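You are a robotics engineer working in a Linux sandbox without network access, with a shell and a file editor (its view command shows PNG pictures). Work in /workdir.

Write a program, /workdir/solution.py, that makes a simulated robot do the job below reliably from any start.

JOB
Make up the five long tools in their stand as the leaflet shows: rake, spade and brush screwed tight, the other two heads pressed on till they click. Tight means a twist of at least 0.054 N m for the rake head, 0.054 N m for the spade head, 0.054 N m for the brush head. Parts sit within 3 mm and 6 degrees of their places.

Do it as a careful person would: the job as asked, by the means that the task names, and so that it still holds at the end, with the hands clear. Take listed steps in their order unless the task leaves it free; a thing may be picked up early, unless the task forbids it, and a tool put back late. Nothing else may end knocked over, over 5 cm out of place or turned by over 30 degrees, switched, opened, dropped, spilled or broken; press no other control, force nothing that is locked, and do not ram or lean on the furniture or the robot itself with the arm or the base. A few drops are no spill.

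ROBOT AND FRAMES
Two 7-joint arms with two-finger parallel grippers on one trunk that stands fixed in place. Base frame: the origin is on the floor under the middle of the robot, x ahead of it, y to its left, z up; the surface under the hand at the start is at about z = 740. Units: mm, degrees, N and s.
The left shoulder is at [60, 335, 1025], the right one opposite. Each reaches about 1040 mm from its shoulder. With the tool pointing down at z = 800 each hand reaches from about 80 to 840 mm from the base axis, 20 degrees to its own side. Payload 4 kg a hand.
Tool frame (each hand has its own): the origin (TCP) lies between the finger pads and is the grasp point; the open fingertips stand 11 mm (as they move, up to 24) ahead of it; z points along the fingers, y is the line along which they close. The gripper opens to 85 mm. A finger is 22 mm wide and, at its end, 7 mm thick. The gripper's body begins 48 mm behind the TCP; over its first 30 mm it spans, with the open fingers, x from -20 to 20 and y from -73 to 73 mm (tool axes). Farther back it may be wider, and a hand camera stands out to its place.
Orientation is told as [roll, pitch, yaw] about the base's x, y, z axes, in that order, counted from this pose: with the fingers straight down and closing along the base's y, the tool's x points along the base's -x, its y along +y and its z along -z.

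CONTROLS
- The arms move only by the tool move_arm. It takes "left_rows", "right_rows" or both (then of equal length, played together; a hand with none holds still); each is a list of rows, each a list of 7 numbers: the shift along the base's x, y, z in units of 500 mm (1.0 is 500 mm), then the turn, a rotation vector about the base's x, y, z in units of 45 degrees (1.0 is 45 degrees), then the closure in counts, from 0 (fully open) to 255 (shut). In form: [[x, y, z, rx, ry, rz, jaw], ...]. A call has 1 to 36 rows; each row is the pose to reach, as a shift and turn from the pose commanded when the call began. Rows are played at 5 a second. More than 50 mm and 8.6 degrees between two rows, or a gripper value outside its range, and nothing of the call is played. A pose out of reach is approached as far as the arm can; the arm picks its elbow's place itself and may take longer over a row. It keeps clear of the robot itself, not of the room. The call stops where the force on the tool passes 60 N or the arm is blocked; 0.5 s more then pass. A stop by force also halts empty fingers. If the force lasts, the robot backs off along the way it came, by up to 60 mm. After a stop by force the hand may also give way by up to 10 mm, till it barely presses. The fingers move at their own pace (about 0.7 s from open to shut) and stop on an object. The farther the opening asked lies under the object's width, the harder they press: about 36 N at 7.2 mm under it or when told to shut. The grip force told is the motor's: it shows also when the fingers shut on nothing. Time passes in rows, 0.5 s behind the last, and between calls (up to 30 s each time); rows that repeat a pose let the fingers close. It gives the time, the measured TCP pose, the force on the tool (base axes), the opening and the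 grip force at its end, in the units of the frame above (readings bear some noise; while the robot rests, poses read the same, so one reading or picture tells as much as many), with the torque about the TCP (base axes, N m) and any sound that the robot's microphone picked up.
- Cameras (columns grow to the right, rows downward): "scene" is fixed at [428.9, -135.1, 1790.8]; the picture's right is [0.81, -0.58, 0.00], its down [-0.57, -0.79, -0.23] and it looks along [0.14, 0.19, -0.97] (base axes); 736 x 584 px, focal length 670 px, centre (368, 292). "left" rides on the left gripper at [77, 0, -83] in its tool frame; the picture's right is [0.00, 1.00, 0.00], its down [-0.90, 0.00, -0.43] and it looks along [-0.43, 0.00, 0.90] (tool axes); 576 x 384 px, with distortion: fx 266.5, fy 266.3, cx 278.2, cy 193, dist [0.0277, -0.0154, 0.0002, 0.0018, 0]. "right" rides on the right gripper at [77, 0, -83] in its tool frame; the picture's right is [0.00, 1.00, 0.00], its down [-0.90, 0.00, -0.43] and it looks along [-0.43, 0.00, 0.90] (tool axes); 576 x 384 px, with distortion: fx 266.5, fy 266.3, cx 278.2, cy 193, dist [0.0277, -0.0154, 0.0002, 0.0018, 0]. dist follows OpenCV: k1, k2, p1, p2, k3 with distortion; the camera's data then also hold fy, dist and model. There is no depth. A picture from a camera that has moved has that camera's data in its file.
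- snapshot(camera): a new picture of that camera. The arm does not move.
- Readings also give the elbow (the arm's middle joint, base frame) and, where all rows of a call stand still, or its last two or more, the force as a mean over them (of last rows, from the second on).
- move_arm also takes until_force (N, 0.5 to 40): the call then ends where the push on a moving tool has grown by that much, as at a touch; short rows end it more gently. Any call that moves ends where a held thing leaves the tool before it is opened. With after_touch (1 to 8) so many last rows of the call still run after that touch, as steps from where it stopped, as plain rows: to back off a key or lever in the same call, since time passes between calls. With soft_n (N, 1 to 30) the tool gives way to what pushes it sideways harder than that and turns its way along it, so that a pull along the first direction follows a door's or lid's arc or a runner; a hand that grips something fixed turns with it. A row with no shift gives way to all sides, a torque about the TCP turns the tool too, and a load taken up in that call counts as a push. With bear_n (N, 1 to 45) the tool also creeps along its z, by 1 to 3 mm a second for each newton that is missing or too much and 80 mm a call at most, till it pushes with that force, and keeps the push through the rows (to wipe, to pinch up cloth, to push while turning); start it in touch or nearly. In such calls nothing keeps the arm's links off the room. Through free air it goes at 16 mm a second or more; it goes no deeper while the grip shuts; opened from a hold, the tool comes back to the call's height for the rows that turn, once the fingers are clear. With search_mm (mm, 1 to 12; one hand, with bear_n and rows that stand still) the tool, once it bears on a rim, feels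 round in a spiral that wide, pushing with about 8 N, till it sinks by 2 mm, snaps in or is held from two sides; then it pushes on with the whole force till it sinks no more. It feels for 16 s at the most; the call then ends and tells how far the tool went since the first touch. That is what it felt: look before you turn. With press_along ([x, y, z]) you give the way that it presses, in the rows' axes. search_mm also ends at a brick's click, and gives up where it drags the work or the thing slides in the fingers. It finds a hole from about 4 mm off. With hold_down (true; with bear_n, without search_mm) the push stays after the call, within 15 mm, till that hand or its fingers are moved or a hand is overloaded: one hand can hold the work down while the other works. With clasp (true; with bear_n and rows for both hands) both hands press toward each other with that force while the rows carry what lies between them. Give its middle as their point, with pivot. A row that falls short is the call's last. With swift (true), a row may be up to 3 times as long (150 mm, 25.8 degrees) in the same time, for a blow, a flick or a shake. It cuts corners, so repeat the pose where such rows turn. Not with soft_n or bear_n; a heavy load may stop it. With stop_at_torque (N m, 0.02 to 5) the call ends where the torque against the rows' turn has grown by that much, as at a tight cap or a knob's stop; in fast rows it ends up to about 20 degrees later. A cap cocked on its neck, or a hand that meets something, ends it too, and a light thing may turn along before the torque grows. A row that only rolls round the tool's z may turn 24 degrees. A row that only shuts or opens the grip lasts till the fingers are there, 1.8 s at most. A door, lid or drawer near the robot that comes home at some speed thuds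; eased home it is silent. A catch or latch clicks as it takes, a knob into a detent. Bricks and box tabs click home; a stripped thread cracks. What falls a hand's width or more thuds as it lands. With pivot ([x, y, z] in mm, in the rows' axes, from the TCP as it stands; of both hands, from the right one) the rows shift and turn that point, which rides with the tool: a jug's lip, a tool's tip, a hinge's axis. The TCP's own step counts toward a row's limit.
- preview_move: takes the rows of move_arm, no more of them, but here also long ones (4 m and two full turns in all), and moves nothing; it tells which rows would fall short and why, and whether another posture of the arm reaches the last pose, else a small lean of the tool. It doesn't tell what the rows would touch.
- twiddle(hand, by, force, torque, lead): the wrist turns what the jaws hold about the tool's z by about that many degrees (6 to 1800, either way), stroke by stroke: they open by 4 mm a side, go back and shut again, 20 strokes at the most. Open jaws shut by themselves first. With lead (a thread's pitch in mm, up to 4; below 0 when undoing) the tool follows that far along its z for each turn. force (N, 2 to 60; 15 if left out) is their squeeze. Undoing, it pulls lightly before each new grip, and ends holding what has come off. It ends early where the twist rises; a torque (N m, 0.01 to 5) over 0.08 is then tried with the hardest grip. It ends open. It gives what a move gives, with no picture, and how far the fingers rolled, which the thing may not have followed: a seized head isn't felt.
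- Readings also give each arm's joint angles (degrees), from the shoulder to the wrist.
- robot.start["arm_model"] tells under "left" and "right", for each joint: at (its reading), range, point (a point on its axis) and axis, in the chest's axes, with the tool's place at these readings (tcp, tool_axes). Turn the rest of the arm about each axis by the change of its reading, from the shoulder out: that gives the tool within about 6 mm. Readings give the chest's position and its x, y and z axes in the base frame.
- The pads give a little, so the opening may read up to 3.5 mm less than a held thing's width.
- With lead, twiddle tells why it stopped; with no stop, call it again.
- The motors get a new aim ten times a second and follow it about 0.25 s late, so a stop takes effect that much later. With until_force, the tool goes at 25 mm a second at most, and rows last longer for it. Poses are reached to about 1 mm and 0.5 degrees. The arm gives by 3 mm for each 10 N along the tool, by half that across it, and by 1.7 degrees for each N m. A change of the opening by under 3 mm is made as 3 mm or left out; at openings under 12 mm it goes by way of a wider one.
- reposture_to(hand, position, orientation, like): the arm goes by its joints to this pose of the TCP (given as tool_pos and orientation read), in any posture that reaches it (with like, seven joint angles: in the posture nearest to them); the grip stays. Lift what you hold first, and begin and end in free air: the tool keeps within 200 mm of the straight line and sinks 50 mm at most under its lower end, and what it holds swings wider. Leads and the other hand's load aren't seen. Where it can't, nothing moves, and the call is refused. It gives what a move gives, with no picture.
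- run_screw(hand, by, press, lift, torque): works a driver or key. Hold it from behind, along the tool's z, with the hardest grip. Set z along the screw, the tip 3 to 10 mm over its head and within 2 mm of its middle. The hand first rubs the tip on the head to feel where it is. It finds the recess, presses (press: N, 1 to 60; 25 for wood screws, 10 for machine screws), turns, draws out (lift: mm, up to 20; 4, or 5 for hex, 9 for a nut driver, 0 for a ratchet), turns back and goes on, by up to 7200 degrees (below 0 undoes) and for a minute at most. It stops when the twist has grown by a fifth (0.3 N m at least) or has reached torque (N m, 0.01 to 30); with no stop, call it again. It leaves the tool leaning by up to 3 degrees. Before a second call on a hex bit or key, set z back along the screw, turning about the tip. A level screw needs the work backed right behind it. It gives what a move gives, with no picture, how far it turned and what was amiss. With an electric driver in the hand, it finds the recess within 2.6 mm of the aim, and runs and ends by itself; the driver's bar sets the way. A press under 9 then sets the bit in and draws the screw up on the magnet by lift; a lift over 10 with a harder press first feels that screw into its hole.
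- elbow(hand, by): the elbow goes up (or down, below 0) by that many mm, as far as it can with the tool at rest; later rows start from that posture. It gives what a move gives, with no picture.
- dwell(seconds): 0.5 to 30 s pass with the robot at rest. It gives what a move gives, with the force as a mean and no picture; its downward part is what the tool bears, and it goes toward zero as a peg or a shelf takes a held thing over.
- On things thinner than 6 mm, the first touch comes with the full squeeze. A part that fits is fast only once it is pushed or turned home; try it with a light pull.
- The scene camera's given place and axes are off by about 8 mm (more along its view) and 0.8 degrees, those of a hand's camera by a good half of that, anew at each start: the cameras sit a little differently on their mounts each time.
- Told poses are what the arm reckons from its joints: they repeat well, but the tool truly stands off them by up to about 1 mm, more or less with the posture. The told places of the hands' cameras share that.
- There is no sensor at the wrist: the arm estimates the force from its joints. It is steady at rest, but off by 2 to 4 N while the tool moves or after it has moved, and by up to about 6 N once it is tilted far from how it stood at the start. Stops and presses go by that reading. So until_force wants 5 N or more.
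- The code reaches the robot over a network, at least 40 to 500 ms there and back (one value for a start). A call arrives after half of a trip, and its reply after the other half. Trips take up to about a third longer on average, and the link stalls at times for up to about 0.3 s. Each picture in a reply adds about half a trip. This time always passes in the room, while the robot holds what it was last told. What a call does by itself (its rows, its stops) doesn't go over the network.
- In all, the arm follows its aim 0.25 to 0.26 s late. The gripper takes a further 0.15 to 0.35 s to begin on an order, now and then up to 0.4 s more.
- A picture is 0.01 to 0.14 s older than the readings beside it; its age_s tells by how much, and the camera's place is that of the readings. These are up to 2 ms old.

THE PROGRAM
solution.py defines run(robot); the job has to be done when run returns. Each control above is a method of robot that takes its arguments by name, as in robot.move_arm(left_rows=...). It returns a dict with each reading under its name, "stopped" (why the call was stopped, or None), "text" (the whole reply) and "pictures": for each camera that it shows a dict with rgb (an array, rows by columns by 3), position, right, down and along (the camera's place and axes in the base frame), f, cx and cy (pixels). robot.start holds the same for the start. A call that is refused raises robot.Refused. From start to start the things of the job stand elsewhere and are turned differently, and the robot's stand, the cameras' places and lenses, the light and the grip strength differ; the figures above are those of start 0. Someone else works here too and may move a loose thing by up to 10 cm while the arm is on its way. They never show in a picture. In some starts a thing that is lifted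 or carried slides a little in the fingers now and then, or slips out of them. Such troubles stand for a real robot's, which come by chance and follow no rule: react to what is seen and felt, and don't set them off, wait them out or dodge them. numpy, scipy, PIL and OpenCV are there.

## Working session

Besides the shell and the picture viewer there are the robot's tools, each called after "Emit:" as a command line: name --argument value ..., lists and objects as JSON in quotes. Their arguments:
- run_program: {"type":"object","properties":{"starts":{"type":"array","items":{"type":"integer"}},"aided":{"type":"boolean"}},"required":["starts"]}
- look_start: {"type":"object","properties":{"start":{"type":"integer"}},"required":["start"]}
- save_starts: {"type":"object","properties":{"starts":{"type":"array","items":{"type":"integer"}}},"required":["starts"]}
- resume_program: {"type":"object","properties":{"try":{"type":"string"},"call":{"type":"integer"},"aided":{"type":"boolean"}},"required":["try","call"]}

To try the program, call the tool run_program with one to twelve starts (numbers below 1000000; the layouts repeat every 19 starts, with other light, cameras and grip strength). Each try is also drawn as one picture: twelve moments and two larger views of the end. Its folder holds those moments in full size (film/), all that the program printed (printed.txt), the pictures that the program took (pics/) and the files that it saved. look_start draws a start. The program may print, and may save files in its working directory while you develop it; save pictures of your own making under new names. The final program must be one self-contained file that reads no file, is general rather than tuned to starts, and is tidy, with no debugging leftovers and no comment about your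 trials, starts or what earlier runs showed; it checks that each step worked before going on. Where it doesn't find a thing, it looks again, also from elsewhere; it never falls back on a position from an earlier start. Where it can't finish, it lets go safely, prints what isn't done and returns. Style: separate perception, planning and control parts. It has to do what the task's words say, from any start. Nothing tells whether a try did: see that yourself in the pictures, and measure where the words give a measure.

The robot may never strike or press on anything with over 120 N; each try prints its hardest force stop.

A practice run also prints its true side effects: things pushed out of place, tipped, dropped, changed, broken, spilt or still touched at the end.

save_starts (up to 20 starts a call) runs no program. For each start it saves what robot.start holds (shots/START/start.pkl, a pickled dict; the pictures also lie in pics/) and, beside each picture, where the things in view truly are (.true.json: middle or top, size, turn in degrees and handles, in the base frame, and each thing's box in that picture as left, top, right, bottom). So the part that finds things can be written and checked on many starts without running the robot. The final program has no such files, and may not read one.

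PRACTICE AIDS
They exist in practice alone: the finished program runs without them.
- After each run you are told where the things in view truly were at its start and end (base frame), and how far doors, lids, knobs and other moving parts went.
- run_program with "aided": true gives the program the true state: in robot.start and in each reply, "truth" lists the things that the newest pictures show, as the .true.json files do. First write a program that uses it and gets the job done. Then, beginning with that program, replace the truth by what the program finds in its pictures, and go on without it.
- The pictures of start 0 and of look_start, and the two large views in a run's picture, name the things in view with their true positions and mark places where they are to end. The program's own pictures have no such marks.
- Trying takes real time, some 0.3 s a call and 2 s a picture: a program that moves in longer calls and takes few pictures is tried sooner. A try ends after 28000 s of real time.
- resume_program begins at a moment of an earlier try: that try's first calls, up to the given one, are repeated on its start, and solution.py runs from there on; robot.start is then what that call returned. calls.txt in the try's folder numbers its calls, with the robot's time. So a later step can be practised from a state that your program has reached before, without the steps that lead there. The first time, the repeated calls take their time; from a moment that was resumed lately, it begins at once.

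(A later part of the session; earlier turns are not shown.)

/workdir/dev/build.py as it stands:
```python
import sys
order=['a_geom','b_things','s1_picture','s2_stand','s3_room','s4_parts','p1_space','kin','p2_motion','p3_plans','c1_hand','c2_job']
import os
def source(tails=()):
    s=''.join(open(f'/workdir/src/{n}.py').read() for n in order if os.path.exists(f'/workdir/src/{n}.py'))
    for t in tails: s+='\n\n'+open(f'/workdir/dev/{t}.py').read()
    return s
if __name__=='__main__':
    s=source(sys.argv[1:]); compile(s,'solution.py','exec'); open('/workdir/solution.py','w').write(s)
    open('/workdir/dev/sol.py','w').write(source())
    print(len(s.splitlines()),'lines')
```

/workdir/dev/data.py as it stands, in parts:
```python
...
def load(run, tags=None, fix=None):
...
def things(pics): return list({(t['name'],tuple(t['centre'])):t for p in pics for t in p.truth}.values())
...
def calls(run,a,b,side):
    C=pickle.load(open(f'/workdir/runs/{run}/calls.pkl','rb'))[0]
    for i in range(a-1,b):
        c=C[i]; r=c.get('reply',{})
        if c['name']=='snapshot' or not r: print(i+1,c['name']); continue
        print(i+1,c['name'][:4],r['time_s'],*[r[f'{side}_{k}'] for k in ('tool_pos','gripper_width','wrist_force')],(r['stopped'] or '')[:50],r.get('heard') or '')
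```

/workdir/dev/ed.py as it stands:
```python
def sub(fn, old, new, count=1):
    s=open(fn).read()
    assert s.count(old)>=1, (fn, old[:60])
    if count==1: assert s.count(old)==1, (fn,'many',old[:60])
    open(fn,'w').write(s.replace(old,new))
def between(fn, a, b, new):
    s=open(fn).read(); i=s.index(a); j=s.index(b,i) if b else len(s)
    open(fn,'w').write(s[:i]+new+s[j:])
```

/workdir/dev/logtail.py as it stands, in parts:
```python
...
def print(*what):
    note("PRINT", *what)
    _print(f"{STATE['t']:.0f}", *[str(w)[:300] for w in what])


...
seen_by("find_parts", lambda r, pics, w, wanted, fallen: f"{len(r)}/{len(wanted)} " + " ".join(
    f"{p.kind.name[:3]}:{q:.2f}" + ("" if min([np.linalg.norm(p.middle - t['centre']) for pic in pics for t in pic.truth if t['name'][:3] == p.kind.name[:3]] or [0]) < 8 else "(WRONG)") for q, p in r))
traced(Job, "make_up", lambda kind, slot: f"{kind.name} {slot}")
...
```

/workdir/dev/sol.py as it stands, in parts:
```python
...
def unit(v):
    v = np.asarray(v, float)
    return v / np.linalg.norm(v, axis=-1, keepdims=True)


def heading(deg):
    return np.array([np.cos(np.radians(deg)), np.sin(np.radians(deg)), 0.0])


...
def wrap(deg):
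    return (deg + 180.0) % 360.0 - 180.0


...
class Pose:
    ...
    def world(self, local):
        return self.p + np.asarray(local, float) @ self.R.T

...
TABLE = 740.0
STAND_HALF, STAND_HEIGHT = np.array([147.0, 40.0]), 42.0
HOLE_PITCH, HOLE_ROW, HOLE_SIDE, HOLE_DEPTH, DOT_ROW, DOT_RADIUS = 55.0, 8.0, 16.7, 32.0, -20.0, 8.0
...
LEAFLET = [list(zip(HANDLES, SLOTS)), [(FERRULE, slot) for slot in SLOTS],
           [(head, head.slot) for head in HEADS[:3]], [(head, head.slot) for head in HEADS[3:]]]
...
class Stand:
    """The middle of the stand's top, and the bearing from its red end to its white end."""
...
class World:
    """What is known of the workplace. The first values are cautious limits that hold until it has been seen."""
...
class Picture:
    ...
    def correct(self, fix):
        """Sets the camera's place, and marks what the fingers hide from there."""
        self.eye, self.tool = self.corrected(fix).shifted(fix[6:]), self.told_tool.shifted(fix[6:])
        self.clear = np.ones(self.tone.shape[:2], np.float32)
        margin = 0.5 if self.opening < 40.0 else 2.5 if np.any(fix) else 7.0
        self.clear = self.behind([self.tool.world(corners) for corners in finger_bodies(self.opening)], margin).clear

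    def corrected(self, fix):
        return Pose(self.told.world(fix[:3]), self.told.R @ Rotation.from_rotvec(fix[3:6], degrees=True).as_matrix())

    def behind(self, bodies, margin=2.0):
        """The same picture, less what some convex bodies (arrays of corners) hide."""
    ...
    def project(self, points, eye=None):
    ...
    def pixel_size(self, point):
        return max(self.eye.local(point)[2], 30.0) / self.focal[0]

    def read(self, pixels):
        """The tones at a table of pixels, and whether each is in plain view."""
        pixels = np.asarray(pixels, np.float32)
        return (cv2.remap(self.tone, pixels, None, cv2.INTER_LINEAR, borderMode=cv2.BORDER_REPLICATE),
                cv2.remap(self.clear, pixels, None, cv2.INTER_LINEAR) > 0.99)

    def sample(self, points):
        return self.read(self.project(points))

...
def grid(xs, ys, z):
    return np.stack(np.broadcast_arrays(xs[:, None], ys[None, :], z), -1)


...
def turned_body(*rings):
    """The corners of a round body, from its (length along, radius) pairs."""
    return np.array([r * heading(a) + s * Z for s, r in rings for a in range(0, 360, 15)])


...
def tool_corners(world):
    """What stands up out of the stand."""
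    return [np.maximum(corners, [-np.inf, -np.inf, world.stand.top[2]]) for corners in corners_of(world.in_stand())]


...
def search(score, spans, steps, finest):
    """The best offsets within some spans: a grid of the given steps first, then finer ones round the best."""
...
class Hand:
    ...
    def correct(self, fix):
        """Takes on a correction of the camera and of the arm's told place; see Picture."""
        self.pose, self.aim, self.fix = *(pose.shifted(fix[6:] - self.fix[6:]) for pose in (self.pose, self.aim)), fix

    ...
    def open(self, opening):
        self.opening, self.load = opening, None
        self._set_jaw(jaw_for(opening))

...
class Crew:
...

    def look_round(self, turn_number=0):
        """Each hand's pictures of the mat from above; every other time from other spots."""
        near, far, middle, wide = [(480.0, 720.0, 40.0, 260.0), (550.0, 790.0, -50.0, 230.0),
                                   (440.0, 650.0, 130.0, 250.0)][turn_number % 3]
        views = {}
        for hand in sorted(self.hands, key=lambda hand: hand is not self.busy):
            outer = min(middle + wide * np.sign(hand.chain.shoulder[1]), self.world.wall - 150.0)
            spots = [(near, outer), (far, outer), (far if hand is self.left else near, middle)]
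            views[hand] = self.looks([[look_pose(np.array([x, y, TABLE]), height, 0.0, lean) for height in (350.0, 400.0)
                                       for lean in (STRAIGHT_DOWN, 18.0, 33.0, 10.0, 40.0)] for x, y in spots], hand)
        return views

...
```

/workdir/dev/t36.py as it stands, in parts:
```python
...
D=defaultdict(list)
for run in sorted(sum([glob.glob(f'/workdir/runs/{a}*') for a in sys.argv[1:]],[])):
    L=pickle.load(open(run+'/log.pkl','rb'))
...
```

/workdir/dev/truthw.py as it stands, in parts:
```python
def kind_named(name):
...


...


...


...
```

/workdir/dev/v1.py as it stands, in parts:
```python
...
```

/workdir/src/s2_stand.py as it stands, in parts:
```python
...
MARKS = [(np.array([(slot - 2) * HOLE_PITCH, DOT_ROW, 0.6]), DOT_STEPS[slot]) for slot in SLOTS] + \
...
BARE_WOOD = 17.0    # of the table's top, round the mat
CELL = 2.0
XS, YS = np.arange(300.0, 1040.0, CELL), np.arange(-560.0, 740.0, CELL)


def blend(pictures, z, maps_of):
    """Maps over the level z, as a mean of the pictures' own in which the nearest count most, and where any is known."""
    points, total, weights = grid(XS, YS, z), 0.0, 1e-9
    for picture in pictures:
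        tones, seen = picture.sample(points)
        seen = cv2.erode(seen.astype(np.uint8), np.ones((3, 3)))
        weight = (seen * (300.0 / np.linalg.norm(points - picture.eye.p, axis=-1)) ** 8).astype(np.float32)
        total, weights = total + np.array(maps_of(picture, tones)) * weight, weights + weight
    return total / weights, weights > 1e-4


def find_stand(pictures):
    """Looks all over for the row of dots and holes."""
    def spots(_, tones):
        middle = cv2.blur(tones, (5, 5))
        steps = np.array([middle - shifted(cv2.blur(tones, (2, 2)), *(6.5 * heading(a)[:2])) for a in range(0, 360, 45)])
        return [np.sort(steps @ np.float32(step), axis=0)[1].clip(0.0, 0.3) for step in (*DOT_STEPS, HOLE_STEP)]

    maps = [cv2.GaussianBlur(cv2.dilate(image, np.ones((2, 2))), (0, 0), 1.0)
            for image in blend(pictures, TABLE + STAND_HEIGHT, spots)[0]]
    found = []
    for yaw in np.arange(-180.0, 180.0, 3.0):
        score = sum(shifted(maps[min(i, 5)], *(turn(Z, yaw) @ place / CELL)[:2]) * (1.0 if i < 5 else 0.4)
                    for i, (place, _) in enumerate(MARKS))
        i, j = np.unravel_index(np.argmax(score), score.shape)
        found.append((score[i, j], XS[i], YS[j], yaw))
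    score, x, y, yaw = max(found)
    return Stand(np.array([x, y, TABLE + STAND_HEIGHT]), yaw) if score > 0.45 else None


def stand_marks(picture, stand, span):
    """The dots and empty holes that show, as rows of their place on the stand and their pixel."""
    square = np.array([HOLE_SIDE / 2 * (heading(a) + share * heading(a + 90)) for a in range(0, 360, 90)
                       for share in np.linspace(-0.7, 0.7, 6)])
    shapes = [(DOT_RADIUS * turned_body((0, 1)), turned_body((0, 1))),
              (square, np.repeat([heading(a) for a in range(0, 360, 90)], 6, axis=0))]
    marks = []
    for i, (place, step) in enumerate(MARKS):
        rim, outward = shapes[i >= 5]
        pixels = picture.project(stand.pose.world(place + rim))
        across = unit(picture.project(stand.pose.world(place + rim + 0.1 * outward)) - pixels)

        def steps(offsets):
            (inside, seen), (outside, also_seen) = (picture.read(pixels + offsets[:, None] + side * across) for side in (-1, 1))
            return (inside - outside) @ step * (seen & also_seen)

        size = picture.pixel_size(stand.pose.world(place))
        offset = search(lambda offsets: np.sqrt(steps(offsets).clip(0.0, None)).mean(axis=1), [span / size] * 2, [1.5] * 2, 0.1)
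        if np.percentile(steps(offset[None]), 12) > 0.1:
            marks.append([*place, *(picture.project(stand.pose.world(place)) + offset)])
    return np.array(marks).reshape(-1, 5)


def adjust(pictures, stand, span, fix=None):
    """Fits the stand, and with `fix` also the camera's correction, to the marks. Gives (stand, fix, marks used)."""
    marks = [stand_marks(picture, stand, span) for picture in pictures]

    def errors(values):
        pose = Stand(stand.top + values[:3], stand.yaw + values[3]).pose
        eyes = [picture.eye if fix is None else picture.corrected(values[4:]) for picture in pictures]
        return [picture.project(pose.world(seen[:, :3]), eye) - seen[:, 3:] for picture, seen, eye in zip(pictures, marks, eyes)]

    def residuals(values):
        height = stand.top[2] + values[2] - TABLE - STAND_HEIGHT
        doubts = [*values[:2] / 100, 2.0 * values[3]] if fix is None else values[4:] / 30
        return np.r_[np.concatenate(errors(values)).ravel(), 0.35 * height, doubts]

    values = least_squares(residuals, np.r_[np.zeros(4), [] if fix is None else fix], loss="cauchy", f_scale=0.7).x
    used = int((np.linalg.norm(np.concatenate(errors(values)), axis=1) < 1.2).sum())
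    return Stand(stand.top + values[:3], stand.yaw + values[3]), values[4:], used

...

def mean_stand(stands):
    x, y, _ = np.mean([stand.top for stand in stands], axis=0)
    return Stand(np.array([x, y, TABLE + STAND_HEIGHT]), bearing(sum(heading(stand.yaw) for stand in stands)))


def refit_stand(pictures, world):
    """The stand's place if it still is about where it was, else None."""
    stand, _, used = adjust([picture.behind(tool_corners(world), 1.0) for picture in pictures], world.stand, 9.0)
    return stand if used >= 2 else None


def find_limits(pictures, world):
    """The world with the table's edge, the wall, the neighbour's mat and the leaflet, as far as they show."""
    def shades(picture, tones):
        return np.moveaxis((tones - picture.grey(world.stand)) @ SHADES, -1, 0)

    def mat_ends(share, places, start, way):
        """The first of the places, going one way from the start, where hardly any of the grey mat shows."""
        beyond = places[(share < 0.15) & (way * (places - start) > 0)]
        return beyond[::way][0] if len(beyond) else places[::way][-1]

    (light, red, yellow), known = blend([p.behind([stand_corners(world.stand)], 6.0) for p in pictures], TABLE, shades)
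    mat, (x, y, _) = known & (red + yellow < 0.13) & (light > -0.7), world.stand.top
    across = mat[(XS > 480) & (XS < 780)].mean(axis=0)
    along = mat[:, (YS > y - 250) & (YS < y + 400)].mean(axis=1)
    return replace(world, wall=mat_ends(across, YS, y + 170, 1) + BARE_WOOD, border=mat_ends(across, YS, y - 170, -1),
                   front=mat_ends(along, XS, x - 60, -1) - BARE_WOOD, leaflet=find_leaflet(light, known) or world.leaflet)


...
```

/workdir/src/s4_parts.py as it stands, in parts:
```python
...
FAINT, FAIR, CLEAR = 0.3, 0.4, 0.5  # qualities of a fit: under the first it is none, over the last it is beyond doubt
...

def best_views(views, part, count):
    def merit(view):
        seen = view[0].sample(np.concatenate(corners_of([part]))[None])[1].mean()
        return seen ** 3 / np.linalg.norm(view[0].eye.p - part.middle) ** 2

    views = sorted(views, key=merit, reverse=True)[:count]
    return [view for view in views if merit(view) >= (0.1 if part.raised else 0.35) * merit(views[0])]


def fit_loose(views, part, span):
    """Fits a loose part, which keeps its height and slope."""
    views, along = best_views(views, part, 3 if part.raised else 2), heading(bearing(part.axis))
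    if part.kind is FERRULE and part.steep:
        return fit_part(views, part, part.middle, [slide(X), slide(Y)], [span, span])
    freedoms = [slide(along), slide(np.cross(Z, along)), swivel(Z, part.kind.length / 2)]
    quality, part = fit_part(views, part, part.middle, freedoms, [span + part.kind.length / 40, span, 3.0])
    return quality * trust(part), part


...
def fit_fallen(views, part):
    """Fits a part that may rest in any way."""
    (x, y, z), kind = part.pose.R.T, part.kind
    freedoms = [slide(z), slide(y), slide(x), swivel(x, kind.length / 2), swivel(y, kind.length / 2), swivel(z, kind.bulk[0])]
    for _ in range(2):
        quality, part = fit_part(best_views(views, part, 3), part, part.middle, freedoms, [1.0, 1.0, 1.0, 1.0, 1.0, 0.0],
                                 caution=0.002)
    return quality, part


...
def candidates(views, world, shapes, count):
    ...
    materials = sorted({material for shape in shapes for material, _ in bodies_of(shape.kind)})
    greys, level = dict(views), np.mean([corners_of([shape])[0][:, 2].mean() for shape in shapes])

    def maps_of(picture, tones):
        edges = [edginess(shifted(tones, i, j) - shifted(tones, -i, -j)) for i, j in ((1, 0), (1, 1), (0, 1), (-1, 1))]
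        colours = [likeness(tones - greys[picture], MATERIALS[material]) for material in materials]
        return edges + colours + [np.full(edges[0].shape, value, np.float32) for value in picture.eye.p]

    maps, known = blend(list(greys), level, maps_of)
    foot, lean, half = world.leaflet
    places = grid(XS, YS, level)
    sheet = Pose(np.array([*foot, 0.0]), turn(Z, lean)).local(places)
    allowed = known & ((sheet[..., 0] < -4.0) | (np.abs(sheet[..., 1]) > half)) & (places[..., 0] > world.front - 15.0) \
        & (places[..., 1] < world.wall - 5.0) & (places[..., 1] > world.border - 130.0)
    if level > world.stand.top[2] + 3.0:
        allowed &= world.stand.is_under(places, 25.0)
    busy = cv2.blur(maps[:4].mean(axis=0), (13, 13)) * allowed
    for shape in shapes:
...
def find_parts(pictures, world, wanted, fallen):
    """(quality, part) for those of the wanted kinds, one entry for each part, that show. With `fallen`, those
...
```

```bash
cd /workdir/dev; python -c "
from data import *
calls('028_start12',886,897,'right'); print()
calls('028_start12',964,977,'left'); print()
calls('028_start12',1005,1016,'left'); print()
calls('028_start12',1066,1075,'right')
" | cut -c1-130; sed -n '219,221p;239p;246p;259p;261p' ../runs/028_start12/trace.txt | cut -c1-170
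```

```text
886 repo 1845.4 [715.5, -169.9, 854.2] 85.3 [-1.5, -2.0, 2.0]  
887 move 1847.0 [715.4, -169.7, 854.9] 24.8 [-1.6, -0.8, 1.6]  
888 dwel 1848.1 [715.4, -169.7, 854.9] 24.8 [-1.7, -0.9, 1.7]  
889 snapshot
890 move 1849.1 [714.6, -169.5, 855.1] 24.8 [-0.9, -0.8, 1.7]  
891 move 1850.4 [719.4, -158.2, 796.4] 24.8 [-2.0, -1.3, 2.2]  
892 move 1852.4 [722.0, -152.7, 766.8] 24.8 [-1.1, 0.0, 2.3]  
893 move 1853.6 [722.1, -152.6, 767.0] 13.9 [-0.8, 0.0, 2.8]  
894 move 1855.0 [721.7, -152.9, 812.4] 13.9 [-1.1, -1.1, 0.7]  
895 dwel 1856.1 [721.6, -152.9, 812.0] 13.9 [-1.1, -1.1, 0.7]  
896 snapshot
897 repo 1859.0 [655.7, -167.0, 811.3] 13.9 [-0.7, -0.6, 0.6]  

964 move 1989.4 [539.3, 199.8, 855.5] 24.8 [-0.9, -1.0, 0.6]  
965 dwel 1990.5 [539.3, 199.8, 855.5] 24.8 [-0.8, -0.9, 0.6]  
966 snapshot
967 move 1991.5 [536.4, 196.8, 856.3] 24.8 [-0.2, 0.0, 0.7]  
968 move 1992.8 [527.4, 186.9, 796.8] 24.8 [0.3, 0.5, 0.1]  
969 move 1993.6 [528.3, 188.6, 796.9] 24.8 [-0.5, 0.5, 0.2]  
970 move 1994.4 [528.1, 187.5, 797.1] 24.8 [-0.4, 0.1, 0.3]  
971 move 1996.4 [524.0, 182.7, 768.4] 24.8 [-0.1, -0.4, 1.5]  
972 move 1997.6 [524.4, 183.9, 768.4] 13.6 [-0.3, -0.5, 2.1]  
973 move 1999.0 [523.6, 183.7, 813.0] 7.1 [-0.3, -0.8, -0.3]  
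974 move 1999.4 [523.6, 183.7, 812.7] 0.0 [-0.4, -0.8, -0.5] stopped in row 1 (left hand): the held thing left  
975 move 2000.8 [523.6, 183.7, 812.6] 24.8 [-0.4, -0.8, -0.4]  
976 move 2002.2 [536.9, 197.3, 856.1] 24.8 [-0.8, -0.1, -0.6]  
977 move 2002.9 [536.5, 196.9, 855.6] 24.8 [-0.9, 0.1, -0.4]  

1005 move 2049.0 [501.2, 162.8, 855.6] 25.5 [-0.7, 0.3, 0.8]  
1006 dwel 2050.1 [501.2, 162.8, 855.6] 25.5 [-0.7, 0.4, 0.8]  
1007 snapshot
1008 move 2051.1 [500.8, 161.4, 855.9] 25.5 [-0.7, 0.6, 0.2]  
1009 move 2052.4 [492.2, 152.0, 797.0] 25.5 [-0.8, 0.1, 1.2]  
1010 move 2054.4 [487.3, 148.1, 767.3] 25.5 [-0.8, 0.1, 2.6]  
1011 move 2055.6 [487.6, 147.9, 768.0] 13.6 [-0.6, 0.3, 2.3]  
1012 move 2057.0 [488.1, 147.4, 813.2] 7.1 [-0.8, 0.2, -0.1]  
1013 move 2057.4 [488.0, 147.5, 812.9] 0.0 [-0.8, 0.2, 0.0] stopped in row 1 (left hand): the held thing left  
1014 move 2058.8 [488.0, 147.5, 812.9] 24.8 [-0.8, 0.3, 0.0]  
1015 move 2060.2 [500.6, 161.7, 855.7] 24.8 [-0.7, -0.7, -1.1]  
1016 move 2060.9 [500.6, 161.3, 855.9] 24.8 [-0.7, -0.9, -0.9]  

1066 move 2153.5 [541.7, -193.8, 855.4] 24.5 [-1.6, -1.1, 1.2]  
1067 dwel 2154.6 [541.7, -193.8, 855.4] 24.5 [-1.6, -1.0, 1.2]  
1068 snapshot
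1069 move 2155.5 [529.4, -189.9, 854.9] 24.5 [-1.7, 0.2, 1.8]  
1070 move 2156.9 [520.9, -180.1, 796.0] 24.5 [-2.1, 0.4, 1.4]  
1071 move 2158.9 [517.0, -176.2, 767.2] 24.5 [0.0, -0.4, 1.1]  
1072 move 2160.4 [516.8, -176.2, 767.2] 13.9 [-0.9, -0.4, 1.8]  
1073 move 2161.8 [516.5, -175.9, 812.4] 13.9 [-1.4, -0.3, 0.5]  
1074 dwel 2162.9 [516.6, -175.9, 811.9] 13.9 [-1.3, 0.2, 0.9]  
1075 snapshot
[1848s c889 p115]      refit_loose q 0.61 moved [-1.6  0.2  0. ] err [-1.1 -0.5 -0.4] tilt 83
[1855s c894 p115] fit tamper 3 
[1856s c896 p116]      refit_held q 0.25 moved [ 6.1 -3.1  4.3] 0.0deg w 13.9 err [-0.7 -6.6 17.2] tilt 144
[1990s c966 p128]      refit_loose q 0.49 moved [-2.8 -3.1  0. ] err [ 0.2 -1.1 -0.4] tilt 83
[2050s c1007 p135]      refit_loose q 0.50 moved [-0.3 -1.8  0. ] err [ 0.5 -1.5 -1.4] tilt 83
[2155s c1068 p145]      refit_loose q 0.58 moved [-11.6   4.3   0. ] err [ 0.4  0.3 -1.4] tilt 83
[2163s c1075 p146]      refit_held q 0.53 moved [ 0.4 -0.1  0.3] 0.0deg w 13.9 err [ 0.4  0.1 -0.9] tilt 83
```

```bash
cd /workdir/dev; python - <<'E'
import pickle,glob,numpy as np,re
for run in sorted(glob.glob('/workdir/runs/02[4-8]*')):
    try: C=pickle.load(open(run+'/calls.pkl','rb'))[0]; tr=open(run+'/trace.txt').read().splitlines()
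    except Exception as e: continue
    f=[max(c['reply']['left_grasp_force'],c['reply']['right_grasp_force']) for c in C if 'reply' in c and 'left_grasp_force' in c['reply']]
    picks=sum(' pick ' in l for l in tr)
    ev=[]
    cur=''
    for l in tr:
        if ' pick ' in l: cur=l.split(' pick ')[1].split('[')[0].strip()
        m=re.search(r'refit_held q ([\d.]+) moved \[(.*?)\] ([\d.]+)deg',l)
        if m:
            v=np.array(m.group(2).split(),float)
            if np.linalg.norm(v)>3.5 and 'spade' not in cur: ev.append(f"{cur[:3]}:{np.linalg.norm(v):.0f}")
        if 'held thing left' in l: ev.append(cur.upper()[:9])
    print(run[14:],'F',round(np.percentile(f,95)),'picks',picks,' '.join(ev)[:150])
E
python v1.py 4 028_start12:115,116,128,135
```

```text
024_start0 F 36 picks 20 gre:4 SPADE
024_start1 F 44 picks 15 
024_start2 F 41 picks 15 
024_start3 F 28 picks 5 yel:8 WHITE HAN
025_start10 F 32 picks 10 
025_start11 F 32 picks 9 
025_start4 F 28 picks 10 
025_start5 F 25 picks 8 
025_start6 F 29 picks 10 
025_start7 F 0 picks 0 
025_start8 F 24 picks 10 
025_start9 F 27 picks 10 
026_start12 F 0 picks 0 
026_start13 F 0 picks 0 
026_start14 F 0 picks 0 
026_start15 F 0 picks 0 
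026_start16 F 0 picks 0 
026_start17 F 0 picks 0 
026_start18 F 0 picks 0 
026_start7 F 0 picks 0 
028_start10 F 0 picks 14 
028_start11 F 32 picks 8 
028_start12 F 29 picks 30 tam:8
028_start13 F 36 picks 15 
028_start2 F 41 picks 16 
028_start4 F 28 picks 17 
028_start7 F 29 picks 16 
028_start8 F 24 picks 2 
```

View /workdir/dev/a.png

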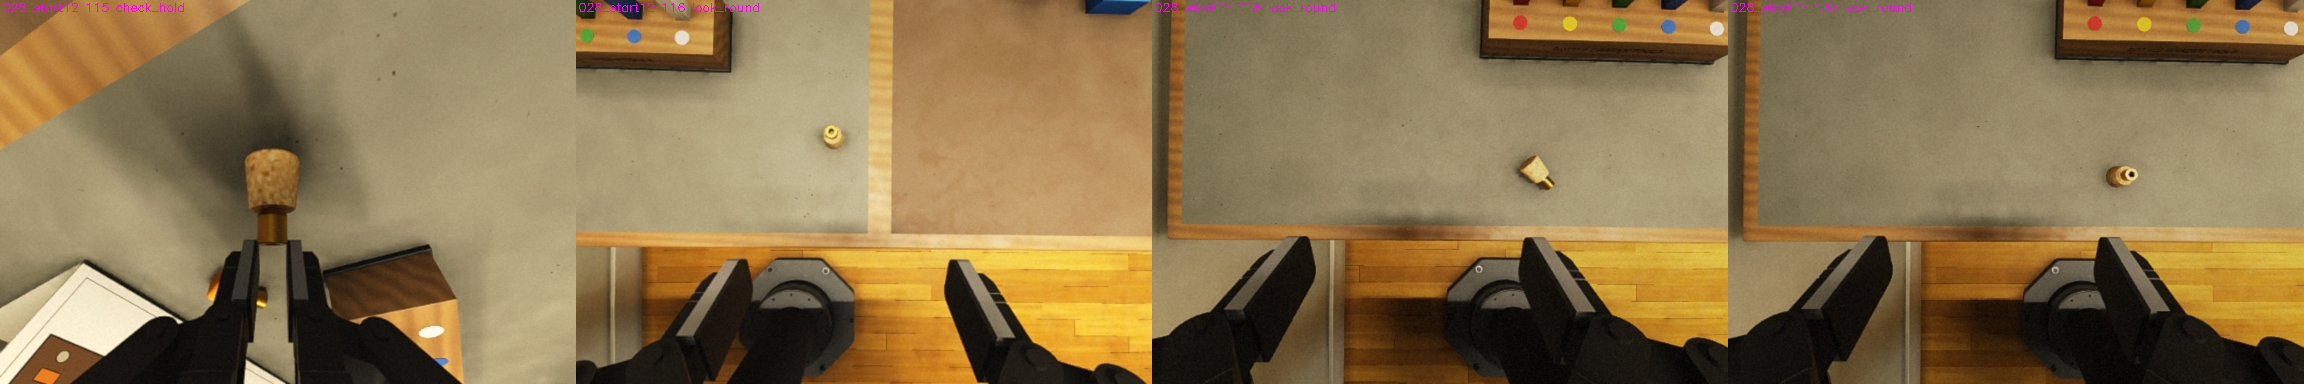

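```bash
cd /workdir; cp -r src src_v3; cd src; cat ../dev/ed.py; PYTHONPATH=../dev python - <<'E'
from ed import *
between('s2_stand.py','def stand_marks(picture, stand, span):','def mean_stand(stands):','''def stand_marks(picture, stand, span):
    """The dots and empty holes that should show, as rows of their place on the stand and their pixel, which is
    not a number where a mark is not found within the span."""
    square = np.array([HOLE_SIDE / 2 * (heading(a) + share * heading(a + 90)) for a in range(0, 360, 90)
                       for share in np.linspace(-0.7, 0.7, 6)])
    shapes = [(DOT_RADIUS * turned_body((0, 1)), turned_body((0, 1))),
              (square, np.repeat([heading(a) for a in range(0, 360, 90)], 6, axis=0))]
    marks = []
    for i, (place, step) in enumerate(MARKS):
        rim, outward = shapes[i >= 5]
        shown = picture.sample(stand.pose.world(place + rim)[None])[1][0]
        if shown.mean() < 0.45:
            continue
        pixels = picture.project(stand.pose.world(place + rim[shown]))
        across = unit(picture.project(stand.pose.world(place + rim[shown] + 0.1 * outward[shown])) - pixels)

        def steps(offsets):
            inside, outside = (picture.read(pixels + offsets[:, None] + side * across)[0] for side in (-1, 1))
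            return (inside - outside) @ step

        size = picture.pixel_size(stand.pose.world(place))
        offset = search(lambda offsets: np.sqrt(steps(offsets).clip(0.0, None)).mean(axis=1), [span / size] * 2, [1.5] * 2, 0.1)
        found = np.percentile(steps(offset[None]), 12) > 0.1
        marks.append([*place, *(picture.project(stand.pose.world(place)) + (offset if found else np.nan))])
    return np.array(marks).reshape(-1, 5)


def adjust(pictures, stand, span, fix=None):
    """Fits the stand, and with `fix` also the camera's correction, to the marks. Gives the stand, the fix, and for
    each picture whether each of its marks is where they put it."""
    marks = [stand_marks(picture, stand, span) for picture in pictures]

    def errors(values):
        pose = Stand(stand.top + values[:3], stand.yaw + values[3]).pose
        eyes = [picture.eye if fix is None else picture.corrected(values[4:]) for picture in pictures]
        return [picture.project(pose.world(seen[:, :3]), eye) - seen[:, 3:] for picture, seen, eye in zip(pictures, marks, eyes)]

    def residuals(values):
        height = stand.top[2] + values[2] - TABLE - STAND_HEIGHT
        doubts = [*values[:2] / 100, 2.0 * values[3]] if fix is None else values[4:] / 30
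        return np.r_[np.nan_to_num(np.concatenate(errors(values))).ravel(), 0.35 * height, doubts]

    values = least_squares(residuals, np.r_[np.zeros(4), [] if fix is None else fix], loss="cauchy", f_scale=0.7).x
    agree = [np.linalg.norm(error, axis=1) < 1.2 for error in errors(values)]
    return Stand(stand.top + values[:3], stand.yaw + values[3]), values[4:], agree


def calibrate(pictures, stand):
    """A camera's correction and the stand's place as its arm sees it; None if the views of the stand are too poor
    or do not agree, as when it has been moved between them."""
    fix = np.zeros(6)
    for span in (12.0, 4.0):
        stand, fix, agree = adjust(pictures, stand, span, fix)
        for picture in pictures:
            picture.correct(np.r_[fix, 0.0, 0.0, 0.0])
    sound = sum(map(sum, agree)) >= 20 and all(marks.mean() > 0.35 for marks in agree if len(marks) > 4)
    return (fix, stand) if sound and np.linalg.norm(fix[:3]) < 20.0 else None


''')
sub('s2_stand.py','''    stand, _, used = adjust([picture.behind(tool_corners(world), 1.0) for picture in pictures], world.stand, 9.0)
    return stand if used >= 2 else None''','''    stand, _, agree = adjust([picture.behind(tool_corners(world), 1.0) for picture in pictures], world.stand, 9.0)
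    agree = np.concatenate(agree)
    return stand if agree.sum() >= 2 and agree.mean() > 0.45 else None''')
E
cd ../dev; python build.py logtail; cat > t40.py <<'E'
from data import *
runs=sorted(sum([glob.glob(f'/workdir/runs/{a}*') for a in sys.argv[1:]],[]))
for run in runs:
    try: P=load(run,fix=dict(left=np.zeros(9),right=np.zeros(9)))
    except Exception as e: print(run,'x',e); continue
    S=[]
    for p in P:
        if p.e['tag'] not in ('look_round','survey'): break
        S.append(p)
        if len(S)==12: break
    far=[p for p in S if p.e['tag']=='look_round']
    st=find_stand(far); out=[]
    for side in ('left','right'):
        pics=[p for p in S if p.side==side]; stand=st; fix=np.zeros(6)
        for span in (12.0,4.0):
            stand,fix,agree=adjust(pics,stand,span,fix)
            for p in pics: p.correct(np.r_[fix,0,0,0])
        out.append(f"{np.linalg.norm(fix[:3]):4.1f} {np.linalg.norm(fix[3:]):.1f} z{stand.top[2]-782:4.1f} "+' '.join(f"{a.sum()}/{len(a)}" for a in agree))
        if side=='left': s0=stand
    print(run[14:].replace('start',''),' | '.join(out),f"d {np.linalg.norm(stand.top-s0.top):.1f} {wrap(stand.yaw-s0.yaw):.1f}",flush=True)
E
python t40.py 024 025 026 028
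```

```text
def sub(fn, old, new, count=1):
    s=open(fn).read()
    assert s.count(old)>=1, (fn, old[:60])
    if count==1: assert s.count(old)==1, (fn,'many',old[:60])
    open(fn,'w').write(s.replace(old,new))
def between(fn, a, b, new):
    s=open(fn).read(); i=s.index(a); j=s.index(b,i) if b else len(s)
    open(fn,'w').write(s[:i]+new+s[j:])
2261 lines
024_0  9.6 0.4 z-0.2 2/2 4/4 9/10 8/8 10/10 10/10 |  2.3 0.3 z-1.7 6/7 8/9 6/7 8/8 10/10 10/10 d 2.4 0.0
024_1  2.3 0.1 z-0.3 0/0 7/7 10/10 8/8 10/10 10/10 |  3.6 0.5 z-1.7 0/0 8/8 1/1 8/8 7/10 10/10 d 3.8 0.0
024_2  6.1 0.4 z-0.3 2/2 8/8 10/10 8/8 8/10 10/10 |  1.6 0.4 z-0.7 4/5 6/7 4/4 8/8 10/10 10/10 d 1.4 0.0
024_3  3.0 0.4 z 0.2 9/10 7/8 9/9 8/9 9/10 10/10 |  5.5 0.7 z-1.8 6/6 4/4 9/10 9/9 9/10 10/10 d 2.2 0.0
025_10  7.2 0.5 z-0.2 5/5 9/9 9/9 8/8 10/10 10/10 |  3.1 0.3 z-1.1 2/2 4/4 4/5 10/10 10/10 10/10 d 1.9 -0.1
025_11  7.4 0.2 z-0.1 8/8 9/9 9/9 8/8 10/10 10/10 | 11.8 0.6 z-0.7 2/2 3/3 9/9 10/10 10/10 10/10 d 1.3 0.1
025_4  4.8 0.2 z-1.6 4/4 8/8 10/10 8/8 10/10 10/10 |  4.0 0.7 z-1.0 4/4 7/8 5/5 8/8 10/10 10/10 d 1.3 0.1
025_5  2.5 0.4 z-0.1 0/0 8/8 10/10 8/8 10/10 10/10 |  5.8 0.5 z-1.3 0/0 7/8 0/0 8/8 10/10 10/10 d 2.9 -0.0
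025_6  0.8 0.4 z 1.1 5/5 10/10 10/10 8/8 7/10 10/10 |  4.6 0.4 z 0.3 2/2 4/4 5/5 10/10 10/10 10/10 d 1.6 -0.0
025_7  0.4 1.4 z-0.0 0/0 4/4 10/10 | 22.4 2.0 z 6.5 0/0 9/10 0/0 7/7 0/8 2/10 d 17.3 0.2
025_8  7.0 0.7 z 0.6 10/10 7/7 7/7 8/8 10/10 10/10 |  7.1 0.5 z-1.4 2/2 2/2 10/10 10/10 10/10 10/10 d 3.1 -0.0
025_9  9.4 0.1 z 0.0 4/4 3/3 7/7 8/8 10/10 10/10 |  2.6 0.7 z-0.9 10/10 6/6 10/10 8/8 10/10 10/10 d 1.5 0.1
026_12 10.2 0.3 z 0.7 9/9 9/9 9/9 9/9 10/10 10/10 |  8.4 0.2 z-1.0 6/6 6/6 10/10 9/9 10/10 10/10 d 2.5 0.1
026_13  2.7 0.4 z 0.3 0/0 8/8 10/10 9/9 10/10 10/10 |  6.0 0.4 z-0.9 0/0 6/6 0/0 9/9 10/10 10/10 d 1.5 -0.0
026_14  1.0 0.3 z-0.8 8/8 5/5 8/8 8/8 10/10 10/10 |  4.4 0.5 z-0.9 6/6 5/5 10/10 8/8 10/10 10/10 d 1.1 0.0
026_15  0.9 0.2 z 0.1 2/2 6/6 10/10 9/9 9/10 10/10 |  4.4 0.1 z-1.6 2/2 7/7 2/2 8/8 10/10 10/10 d 2.4 -0.1
026_16  9.4 0.6 z-0.2 7/8 5/5 8/8 8/8 9/10 10/10 | 10.6 0.1 z-1.3 6/6 4/4 10/10 8/8 10/10 10/10 d 1.4 0.0
026_17  7.5 0.6 z-0.5 3/3 4/4 9/9 9/9 9/10 10/10 |  6.0 0.4 z-1.3 8/8 9/9 8/8 8/8 10/10 10/10 d 1.8 0.0
026_18  2.6 0.3 z 0.9 10/10 7/7 8/8 9/9 10/10 10/10 |  2.1 0.1 z-1.1 6/6 6/6 10/10 9/9 10/10 10/10 d 3.1 0.0
026_7  9.1 0.3 z-1.0 0/0 4/4 10/10 10/10 10/10 10/10 |  4.3 0.2 z-2.4 0/0 10/10 0/0 8/8 10/10 10/10 d 2.3 -0.2
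028_10 44.3 0.5 z15.0 5/5 10/10 9/9 2/8 0/10 0/8 | 21.3 0.3 z-0.2 2/2 4/4 4/5 10/10 10/10 4/10 d 23.6 0.0
028_11  7.5 0.3 z 0.1 8/8 9/9 9/9 8/8 10/10 10/10 | 11.5 0.6 z-0.9 3/3 4/4 8/9 10/10 10/10 10/10 d 1.6 0.0
028_12 11.2 0.4 z-0.2 9/9 8/8 9/9 8/8 10/10 10/10 |  8.9 0.3 z-0.7 6/6 6/6 9/10 9/9 10/10 10/10 d 2.1 0.1
028_13  2.6 0.5 z 0.3 0/0 8/8 10/10 9/9 10/10 10/10 |  6.2 0.4 z-1.1 0/0 6/6 0/0 9/9 10/10 10/10 d 1.5 0.1
028_2  6.1 0.3 z-0.5 2/2 8/8 10/10 8/8 9/10 10/10 |  1.7 0.4 z-0.7 4/4 7/7 4/4 8/8 10/10 10/10 d 0.9 0.0
028_4  5.3 0.3 z-1.5 4/4 8/8 10/10 8/8 10/10 10/10 |  4.0 0.7 z-0.9 4/4 7/8 5/5 8/8 10/10 10/10 d 1.2 0.1
028_7 10.0 0.2 z-1.8 0/0 4/4 10/10 10/10 10/10 10/10 |  4.7 0.3 z-2.4 0/0 10/10 0/0 8/8 10/10 10/10 d 1.8 -0.0
028_8  7.8 0.7 z-0.2 10/10 7/7 7/7 8/8 10/10 0/10 |  7.2 0.5 z-1.6 2/2 2/2 10/10 10/10 10/10 10/10 d 2.5 0.0
```

```bash
cd /workdir/src; PYTHONPATH=../dev python - <<'E'
from ed import *
sub('s2_stand.py','marks.mean() > 0.35 for','marks.mean() > 0.55 for')
E
cd ../dev; cat t38.py; cat t39.py | head -40; grep -n "find_parts" ../runs/028_start11/trace.txt | head -5 | cut -c1-250
```

```text
from v1 import *
np.set_printoptions(suppress=True,linewidth=200,precision=2)
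def pics_of(run,idx):
    L=pickle.load(open(f'/workdir/runs/{run}/log.pkl','rb')); P=get(run,idx); fix={e['side']:e['fix'] for e in L[12:40]}
    for p in P: p.correct(fix[p.side])
    w=world_of(get(run,[12])[0]); w.loose=[]
    return P,w
if __name__=='__main__':
  ims=[]
  for run,idx in (('028_start11',range(6)),('028_start12',list(range(6))+list(range(12,18)))):
    P,w=pics_of(run,idx); views=table_views(P,w); T=things(P)
    t=[t for t in T if t['name'][:3]=='yel'][0]; true=Part.lying(HANDLES[1],np.array(t['centre'],float),t['yaw']+90)
    print(run,t['centre'],[(c.middle.round(),round(bearing(c.axis)),round(fit_loose(views,c,3.0)[0],2)) for c in candidates(views,w,usual_shapes(HANDLES[1]),lambda k:4)])
    print('  true',round(fit_loose(views,true,3.0)[0],2),[v[0].index for v in best_views(views,true,2)])
    for p,g in views:
        tone,seen=p.sample(true.at(40)[None,None]+8*Z)
        if seen.all(): print('    ',p.index,(tone[0,0]-g)@SHADES,round(fit_loose([(p,g)],true,3.0)[0],2))
from t38 import *
P,w=pics_of('028_start12',list(range(6))+list(range(12,18))); views=table_views(P,w); greys=dict(views)
def maps_of(picture,tones): return [likeness(tones-greys[picture],MATERIALS['yellow']),edginess(shifted(tones,1,0)-shifted(tones,-1,0))]+list(np.moveaxis(tones,-1,0))
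m,known=blend(list(greys),748,maps_of)
a=rgb_of(np.moveaxis(m[2:],0,-1))[::-1,::-1]; b=np.repeat((m[0]*255).astype(np.uint8)[::-1,::-1,None],3,-1)
wr('a.png',tile([a,b],1)); print([ (p.index,g.round(2)) for p,g in views][:12], w.front,w.wall,w.border)
6:[120s c59 p12]      find_parts 14/15 red:0.58 gre:0.57 blu:0.62 whi:0.59 fer:0.69 fer:0.66 fer:0.61 fer:0.58 fer:0.53 rak:0.53 spa:0.60 bru:0.72 tam:0.55 wip:0.62
7:[164s c83 p18]      find_parts 14/15 red:0.57 gre:0.61 blu:0.59 whi:0.65 fer:0.71 fer:0.65 fer:0.64 fer:0.61 fer:0.48 rak:0.54 spa:0.58 bru:0.74 tam:0.59 wip:0.59
8:[175s c87 p19]      find_parts 14/15 red:0.59 gre:0.60 blu:0.62 whi:0.64 fer:0.65 fer:0.64 fer:0.73 fer:0.49 fer:0.64 rak:0.54 spa:0.58 bru:0.74 tam:0.59 wip:0.59
9:[225s c113 p25]      find_parts 14/15 red:0.59 gre:0.60 blu:0.62 whi:0.63 fer:0.65 fer:0.68 fer:0.49 fer:0.64 fer:0.47 rak:0.63 spa:0.54 bru:0.74 tam:0.59 wip:0.59
10:[238s c117 p26]      find_parts 13/15 red:0.59 gre:0.61 blu:0.61 whi:0.63 fer:0.68 fer:0.65 fer:0.64 fer:0.62 rak:0.63 spa:0.54 bru:0.74 tam:0.59 wip:0.59
```

```bash
cd /workdir/src; PYTHONPATH=../dev python - <<'E'
from ed import *
sub('s4_parts.py','''    allowed = known & ((sheet[..., 0] < -4.0) | (np.abs(sheet[..., 1]) > half)) & (places[..., 0] > world.front - 15.0) \\
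        & (places[..., 1] < world.wall - 5.0) & (places[..., 1] > world.border - 130.0)''','''    within = (places[..., :2] > [world.front - 15.0, world.border - 130.0]) & (places[..., :2] < [REACH, world.wall - 5.0])
    allowed = known & within.all(axis=-1) & ((sheet[..., 0] < -4.0) | (np.abs(sheet[..., 1]) > half))''')
sub('s2_stand.py','CELL = 2.0\n','CELL, REACH = 2.0, 890.0\n')
E
cd ../dev; python build.py logtail; python t38.py
```

```text
2261 lines
028_start11 [545.0, 250.0, 748.0] [(array([ 413., -195.,  748.]), -80, 0.27), (array([ 415., -217.,  748.]), -80, 0.24), (array([413.,  69., 748.]), 80, 0.24), (array([ 413., -226.,  748.]), 88, 0.21)]
  true 0.44 [0, 1]
     0 [ 0.34 -0.04  0.11] 0.33
     1 [ 0.14 -0.03  0.84] 0.6
     5 [-0.07 -0.    1.08] 0.65
028_start12 [643.0, 290.0, 748.0] [(array([644., 291., 748.]), -4, 0.67), (array([630., 291., 748.]), -4, 0.47), (array([658., 289., 748.]), -4, 0.67), (array([616., 293., 748.]), -4, 0.42)]
  true 0.67 [1, 12]
     0 [0.07 0.01 0.92] 0.69
     1 [0.21 0.06 0.71] 0.7
     5 [-0.05  0.01  1.28] 0.67
     12 [ 0.12 -0.    0.87] 0.66
     13 [0.09 0.03 1.15] 0.67
     17 [-0.09  0.02  1.38] 0.69
```

```bash
cd /workdir/src; PYTHONPATH=../dev python - <<'E'
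from ed import *
between('s2_stand.py','def blend(pictures, z, maps_of):','def find_stand(pictures):','''def blend(pictures, z, maps_of):
    """Maps over the level z from the pictures' own: their mean, in which the nearest pictures count most, their
    highest values, and where any is known."""
    points, total, highest, weights = grid(XS, YS, z), 0.0, 0.0, 1e-9
    for picture in pictures:
        tones, seen = picture.sample(points)
        seen, maps = cv2.erode(seen.astype(np.uint8), np.ones((3, 3))), np.array(maps_of(picture, tones))
        weight = (seen * (300.0 / np.linalg.norm(points - picture.eye.p, axis=-1)) ** 8).astype(np.float32)
        total, highest, weights = total + maps * weight, np.maximum(highest, maps * seen), weights + weight
    return total / weights, highest, weights > 1e-4


''')
sub('s2_stand.py','(light, red, yellow), known = blend(','(light, red, yellow), _, known = blend(')
sub('s4_parts.py','''    maps, known = blend(list(greys), level, maps_of)
''','''    maps, highest, known = blend(list(greys), level, maps_of)
    maps[4:-3] = (maps[4:-3] + highest[4:-3]) / 2   # glare can take the colour out of a part in any one picture
''')
sub('s4_parts.py','best_views(views, part, 3 if part.raised else 2), heading','best_views(views, part, 3), heading')
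sub('s4_parts.py','def best_views(views, part, count):','def best_views(views, part):')
sub('s4_parts.py','reverse=True)[:count]','reverse=True)[:3]')
sub('s4_parts.py','best_views(views, part, 3)','best_views(views, part)',count=2)
E
cd ../dev; python build.py logtail; python t38.py | head -2; cat > t41.py <<'E'
from data import *
runs=sorted(sum([glob.glob(f'/workdir/runs/{a}*') for a in sys.argv[1:]],[]))
wanted=[kind for panel in LEAFLET for kind,slot in panel]
for run in runs:
    try: P=load(run,fix=dict(left=np.zeros(9),right=np.zeros(9)))
    except Exception as e: print(run,'x',e); continue
    S=[]
    for p in P:
        if p.e['tag'] not in ('look_round','survey'): break
        S.append(p)
        if len(S)==12: break
    far=[p for p in S if p.e['tag']=='look_round']
    st=find_stand(far); seen={s:calibrate([p for p in S if p.side==s],st) for s in ('left','right')}
    if None in seen.values(): print(run[14:],'calibration refused'); continue
    w=World(stand=mean_stand([s for _,s in seen.values()]))
    for p in far: p.correct(np.r_[seen[p.side][0],w.stand.top-seen[p.side][1].top])
    w=find_limits(far,w); t0=time.process_time(); F=find_parts(far,w,wanted,False); T=things(far); out=[]
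    for q,p in F:
        d=min([np.linalg.norm(p.middle-t['centre']) for t in T if t['name'][:3]==p.kind.name[:3]] or [99])
        if d>6 or q<CLEAR: out.append(f"{p.kind.name[:3]}:{q:.2f}"+(f"(WRONG {d:.0f})" if d>6 else ''))
    print(run[14:].replace('start',''),len(F),f"{time.process_time()-t0:.1f}s",*out,flush=True)
E
(python t41.py 024 025 > o1.txt &  python t41.py 026 028 > o2.txt; wait); cat o1.txt o2.txt
```

```text
2263 lines
028_start11 [545.0, 250.0, 748.0] [(array([546., 250., 748.]), 0, 0.51), (array([532., 250., 748.]), 0, 0.51), (array([560., 250., 748.]), 0, 0.51), (array([574., 250., 748.]), 0, 0.29)]
024_0 15 3.7s
024_1 15 3.4s
024_2 15 3.0s
024_3 15 2.9s yel:0.50 gre:0.50 wip:0.49
025_10 15 3.1s
025_11 15 3.6s
025_4 15 3.4s
025_5 15 3.7s
025_6 15 3.8s
025_start7 calibration refused
025_8 15 4.4s
025_9 15 3.3s
026_12 15 3.8s
026_13 15 3.5s
026_14 15 3.3s
026_15 15 2.9s
026_16 15 2.9s
026_17 15 2.8s
026_18 15 3.2s
026_7 15 3.7s
028_start10 calibration refused
028_11 15 3.9s
028_12 15 3.6s
028_13 15 3.3s
028_2 15 3.8s
028_4 15 3.5s
028_7 15 3.2s
028_start8 calibration refusedTraceback (most recent call last):
  File "/workdir/dev/t38.py", line 14, in <module>
    print('  true',round(fit_loose(views,true,3.0)[0],2),[v[0].index for v in best_views(views,true,2)])
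                                                                              ~~~~~~~~~~^^^^^^^^^^^^^^
TypeError: best_views() takes 2 positional arguments but 3 were given
```

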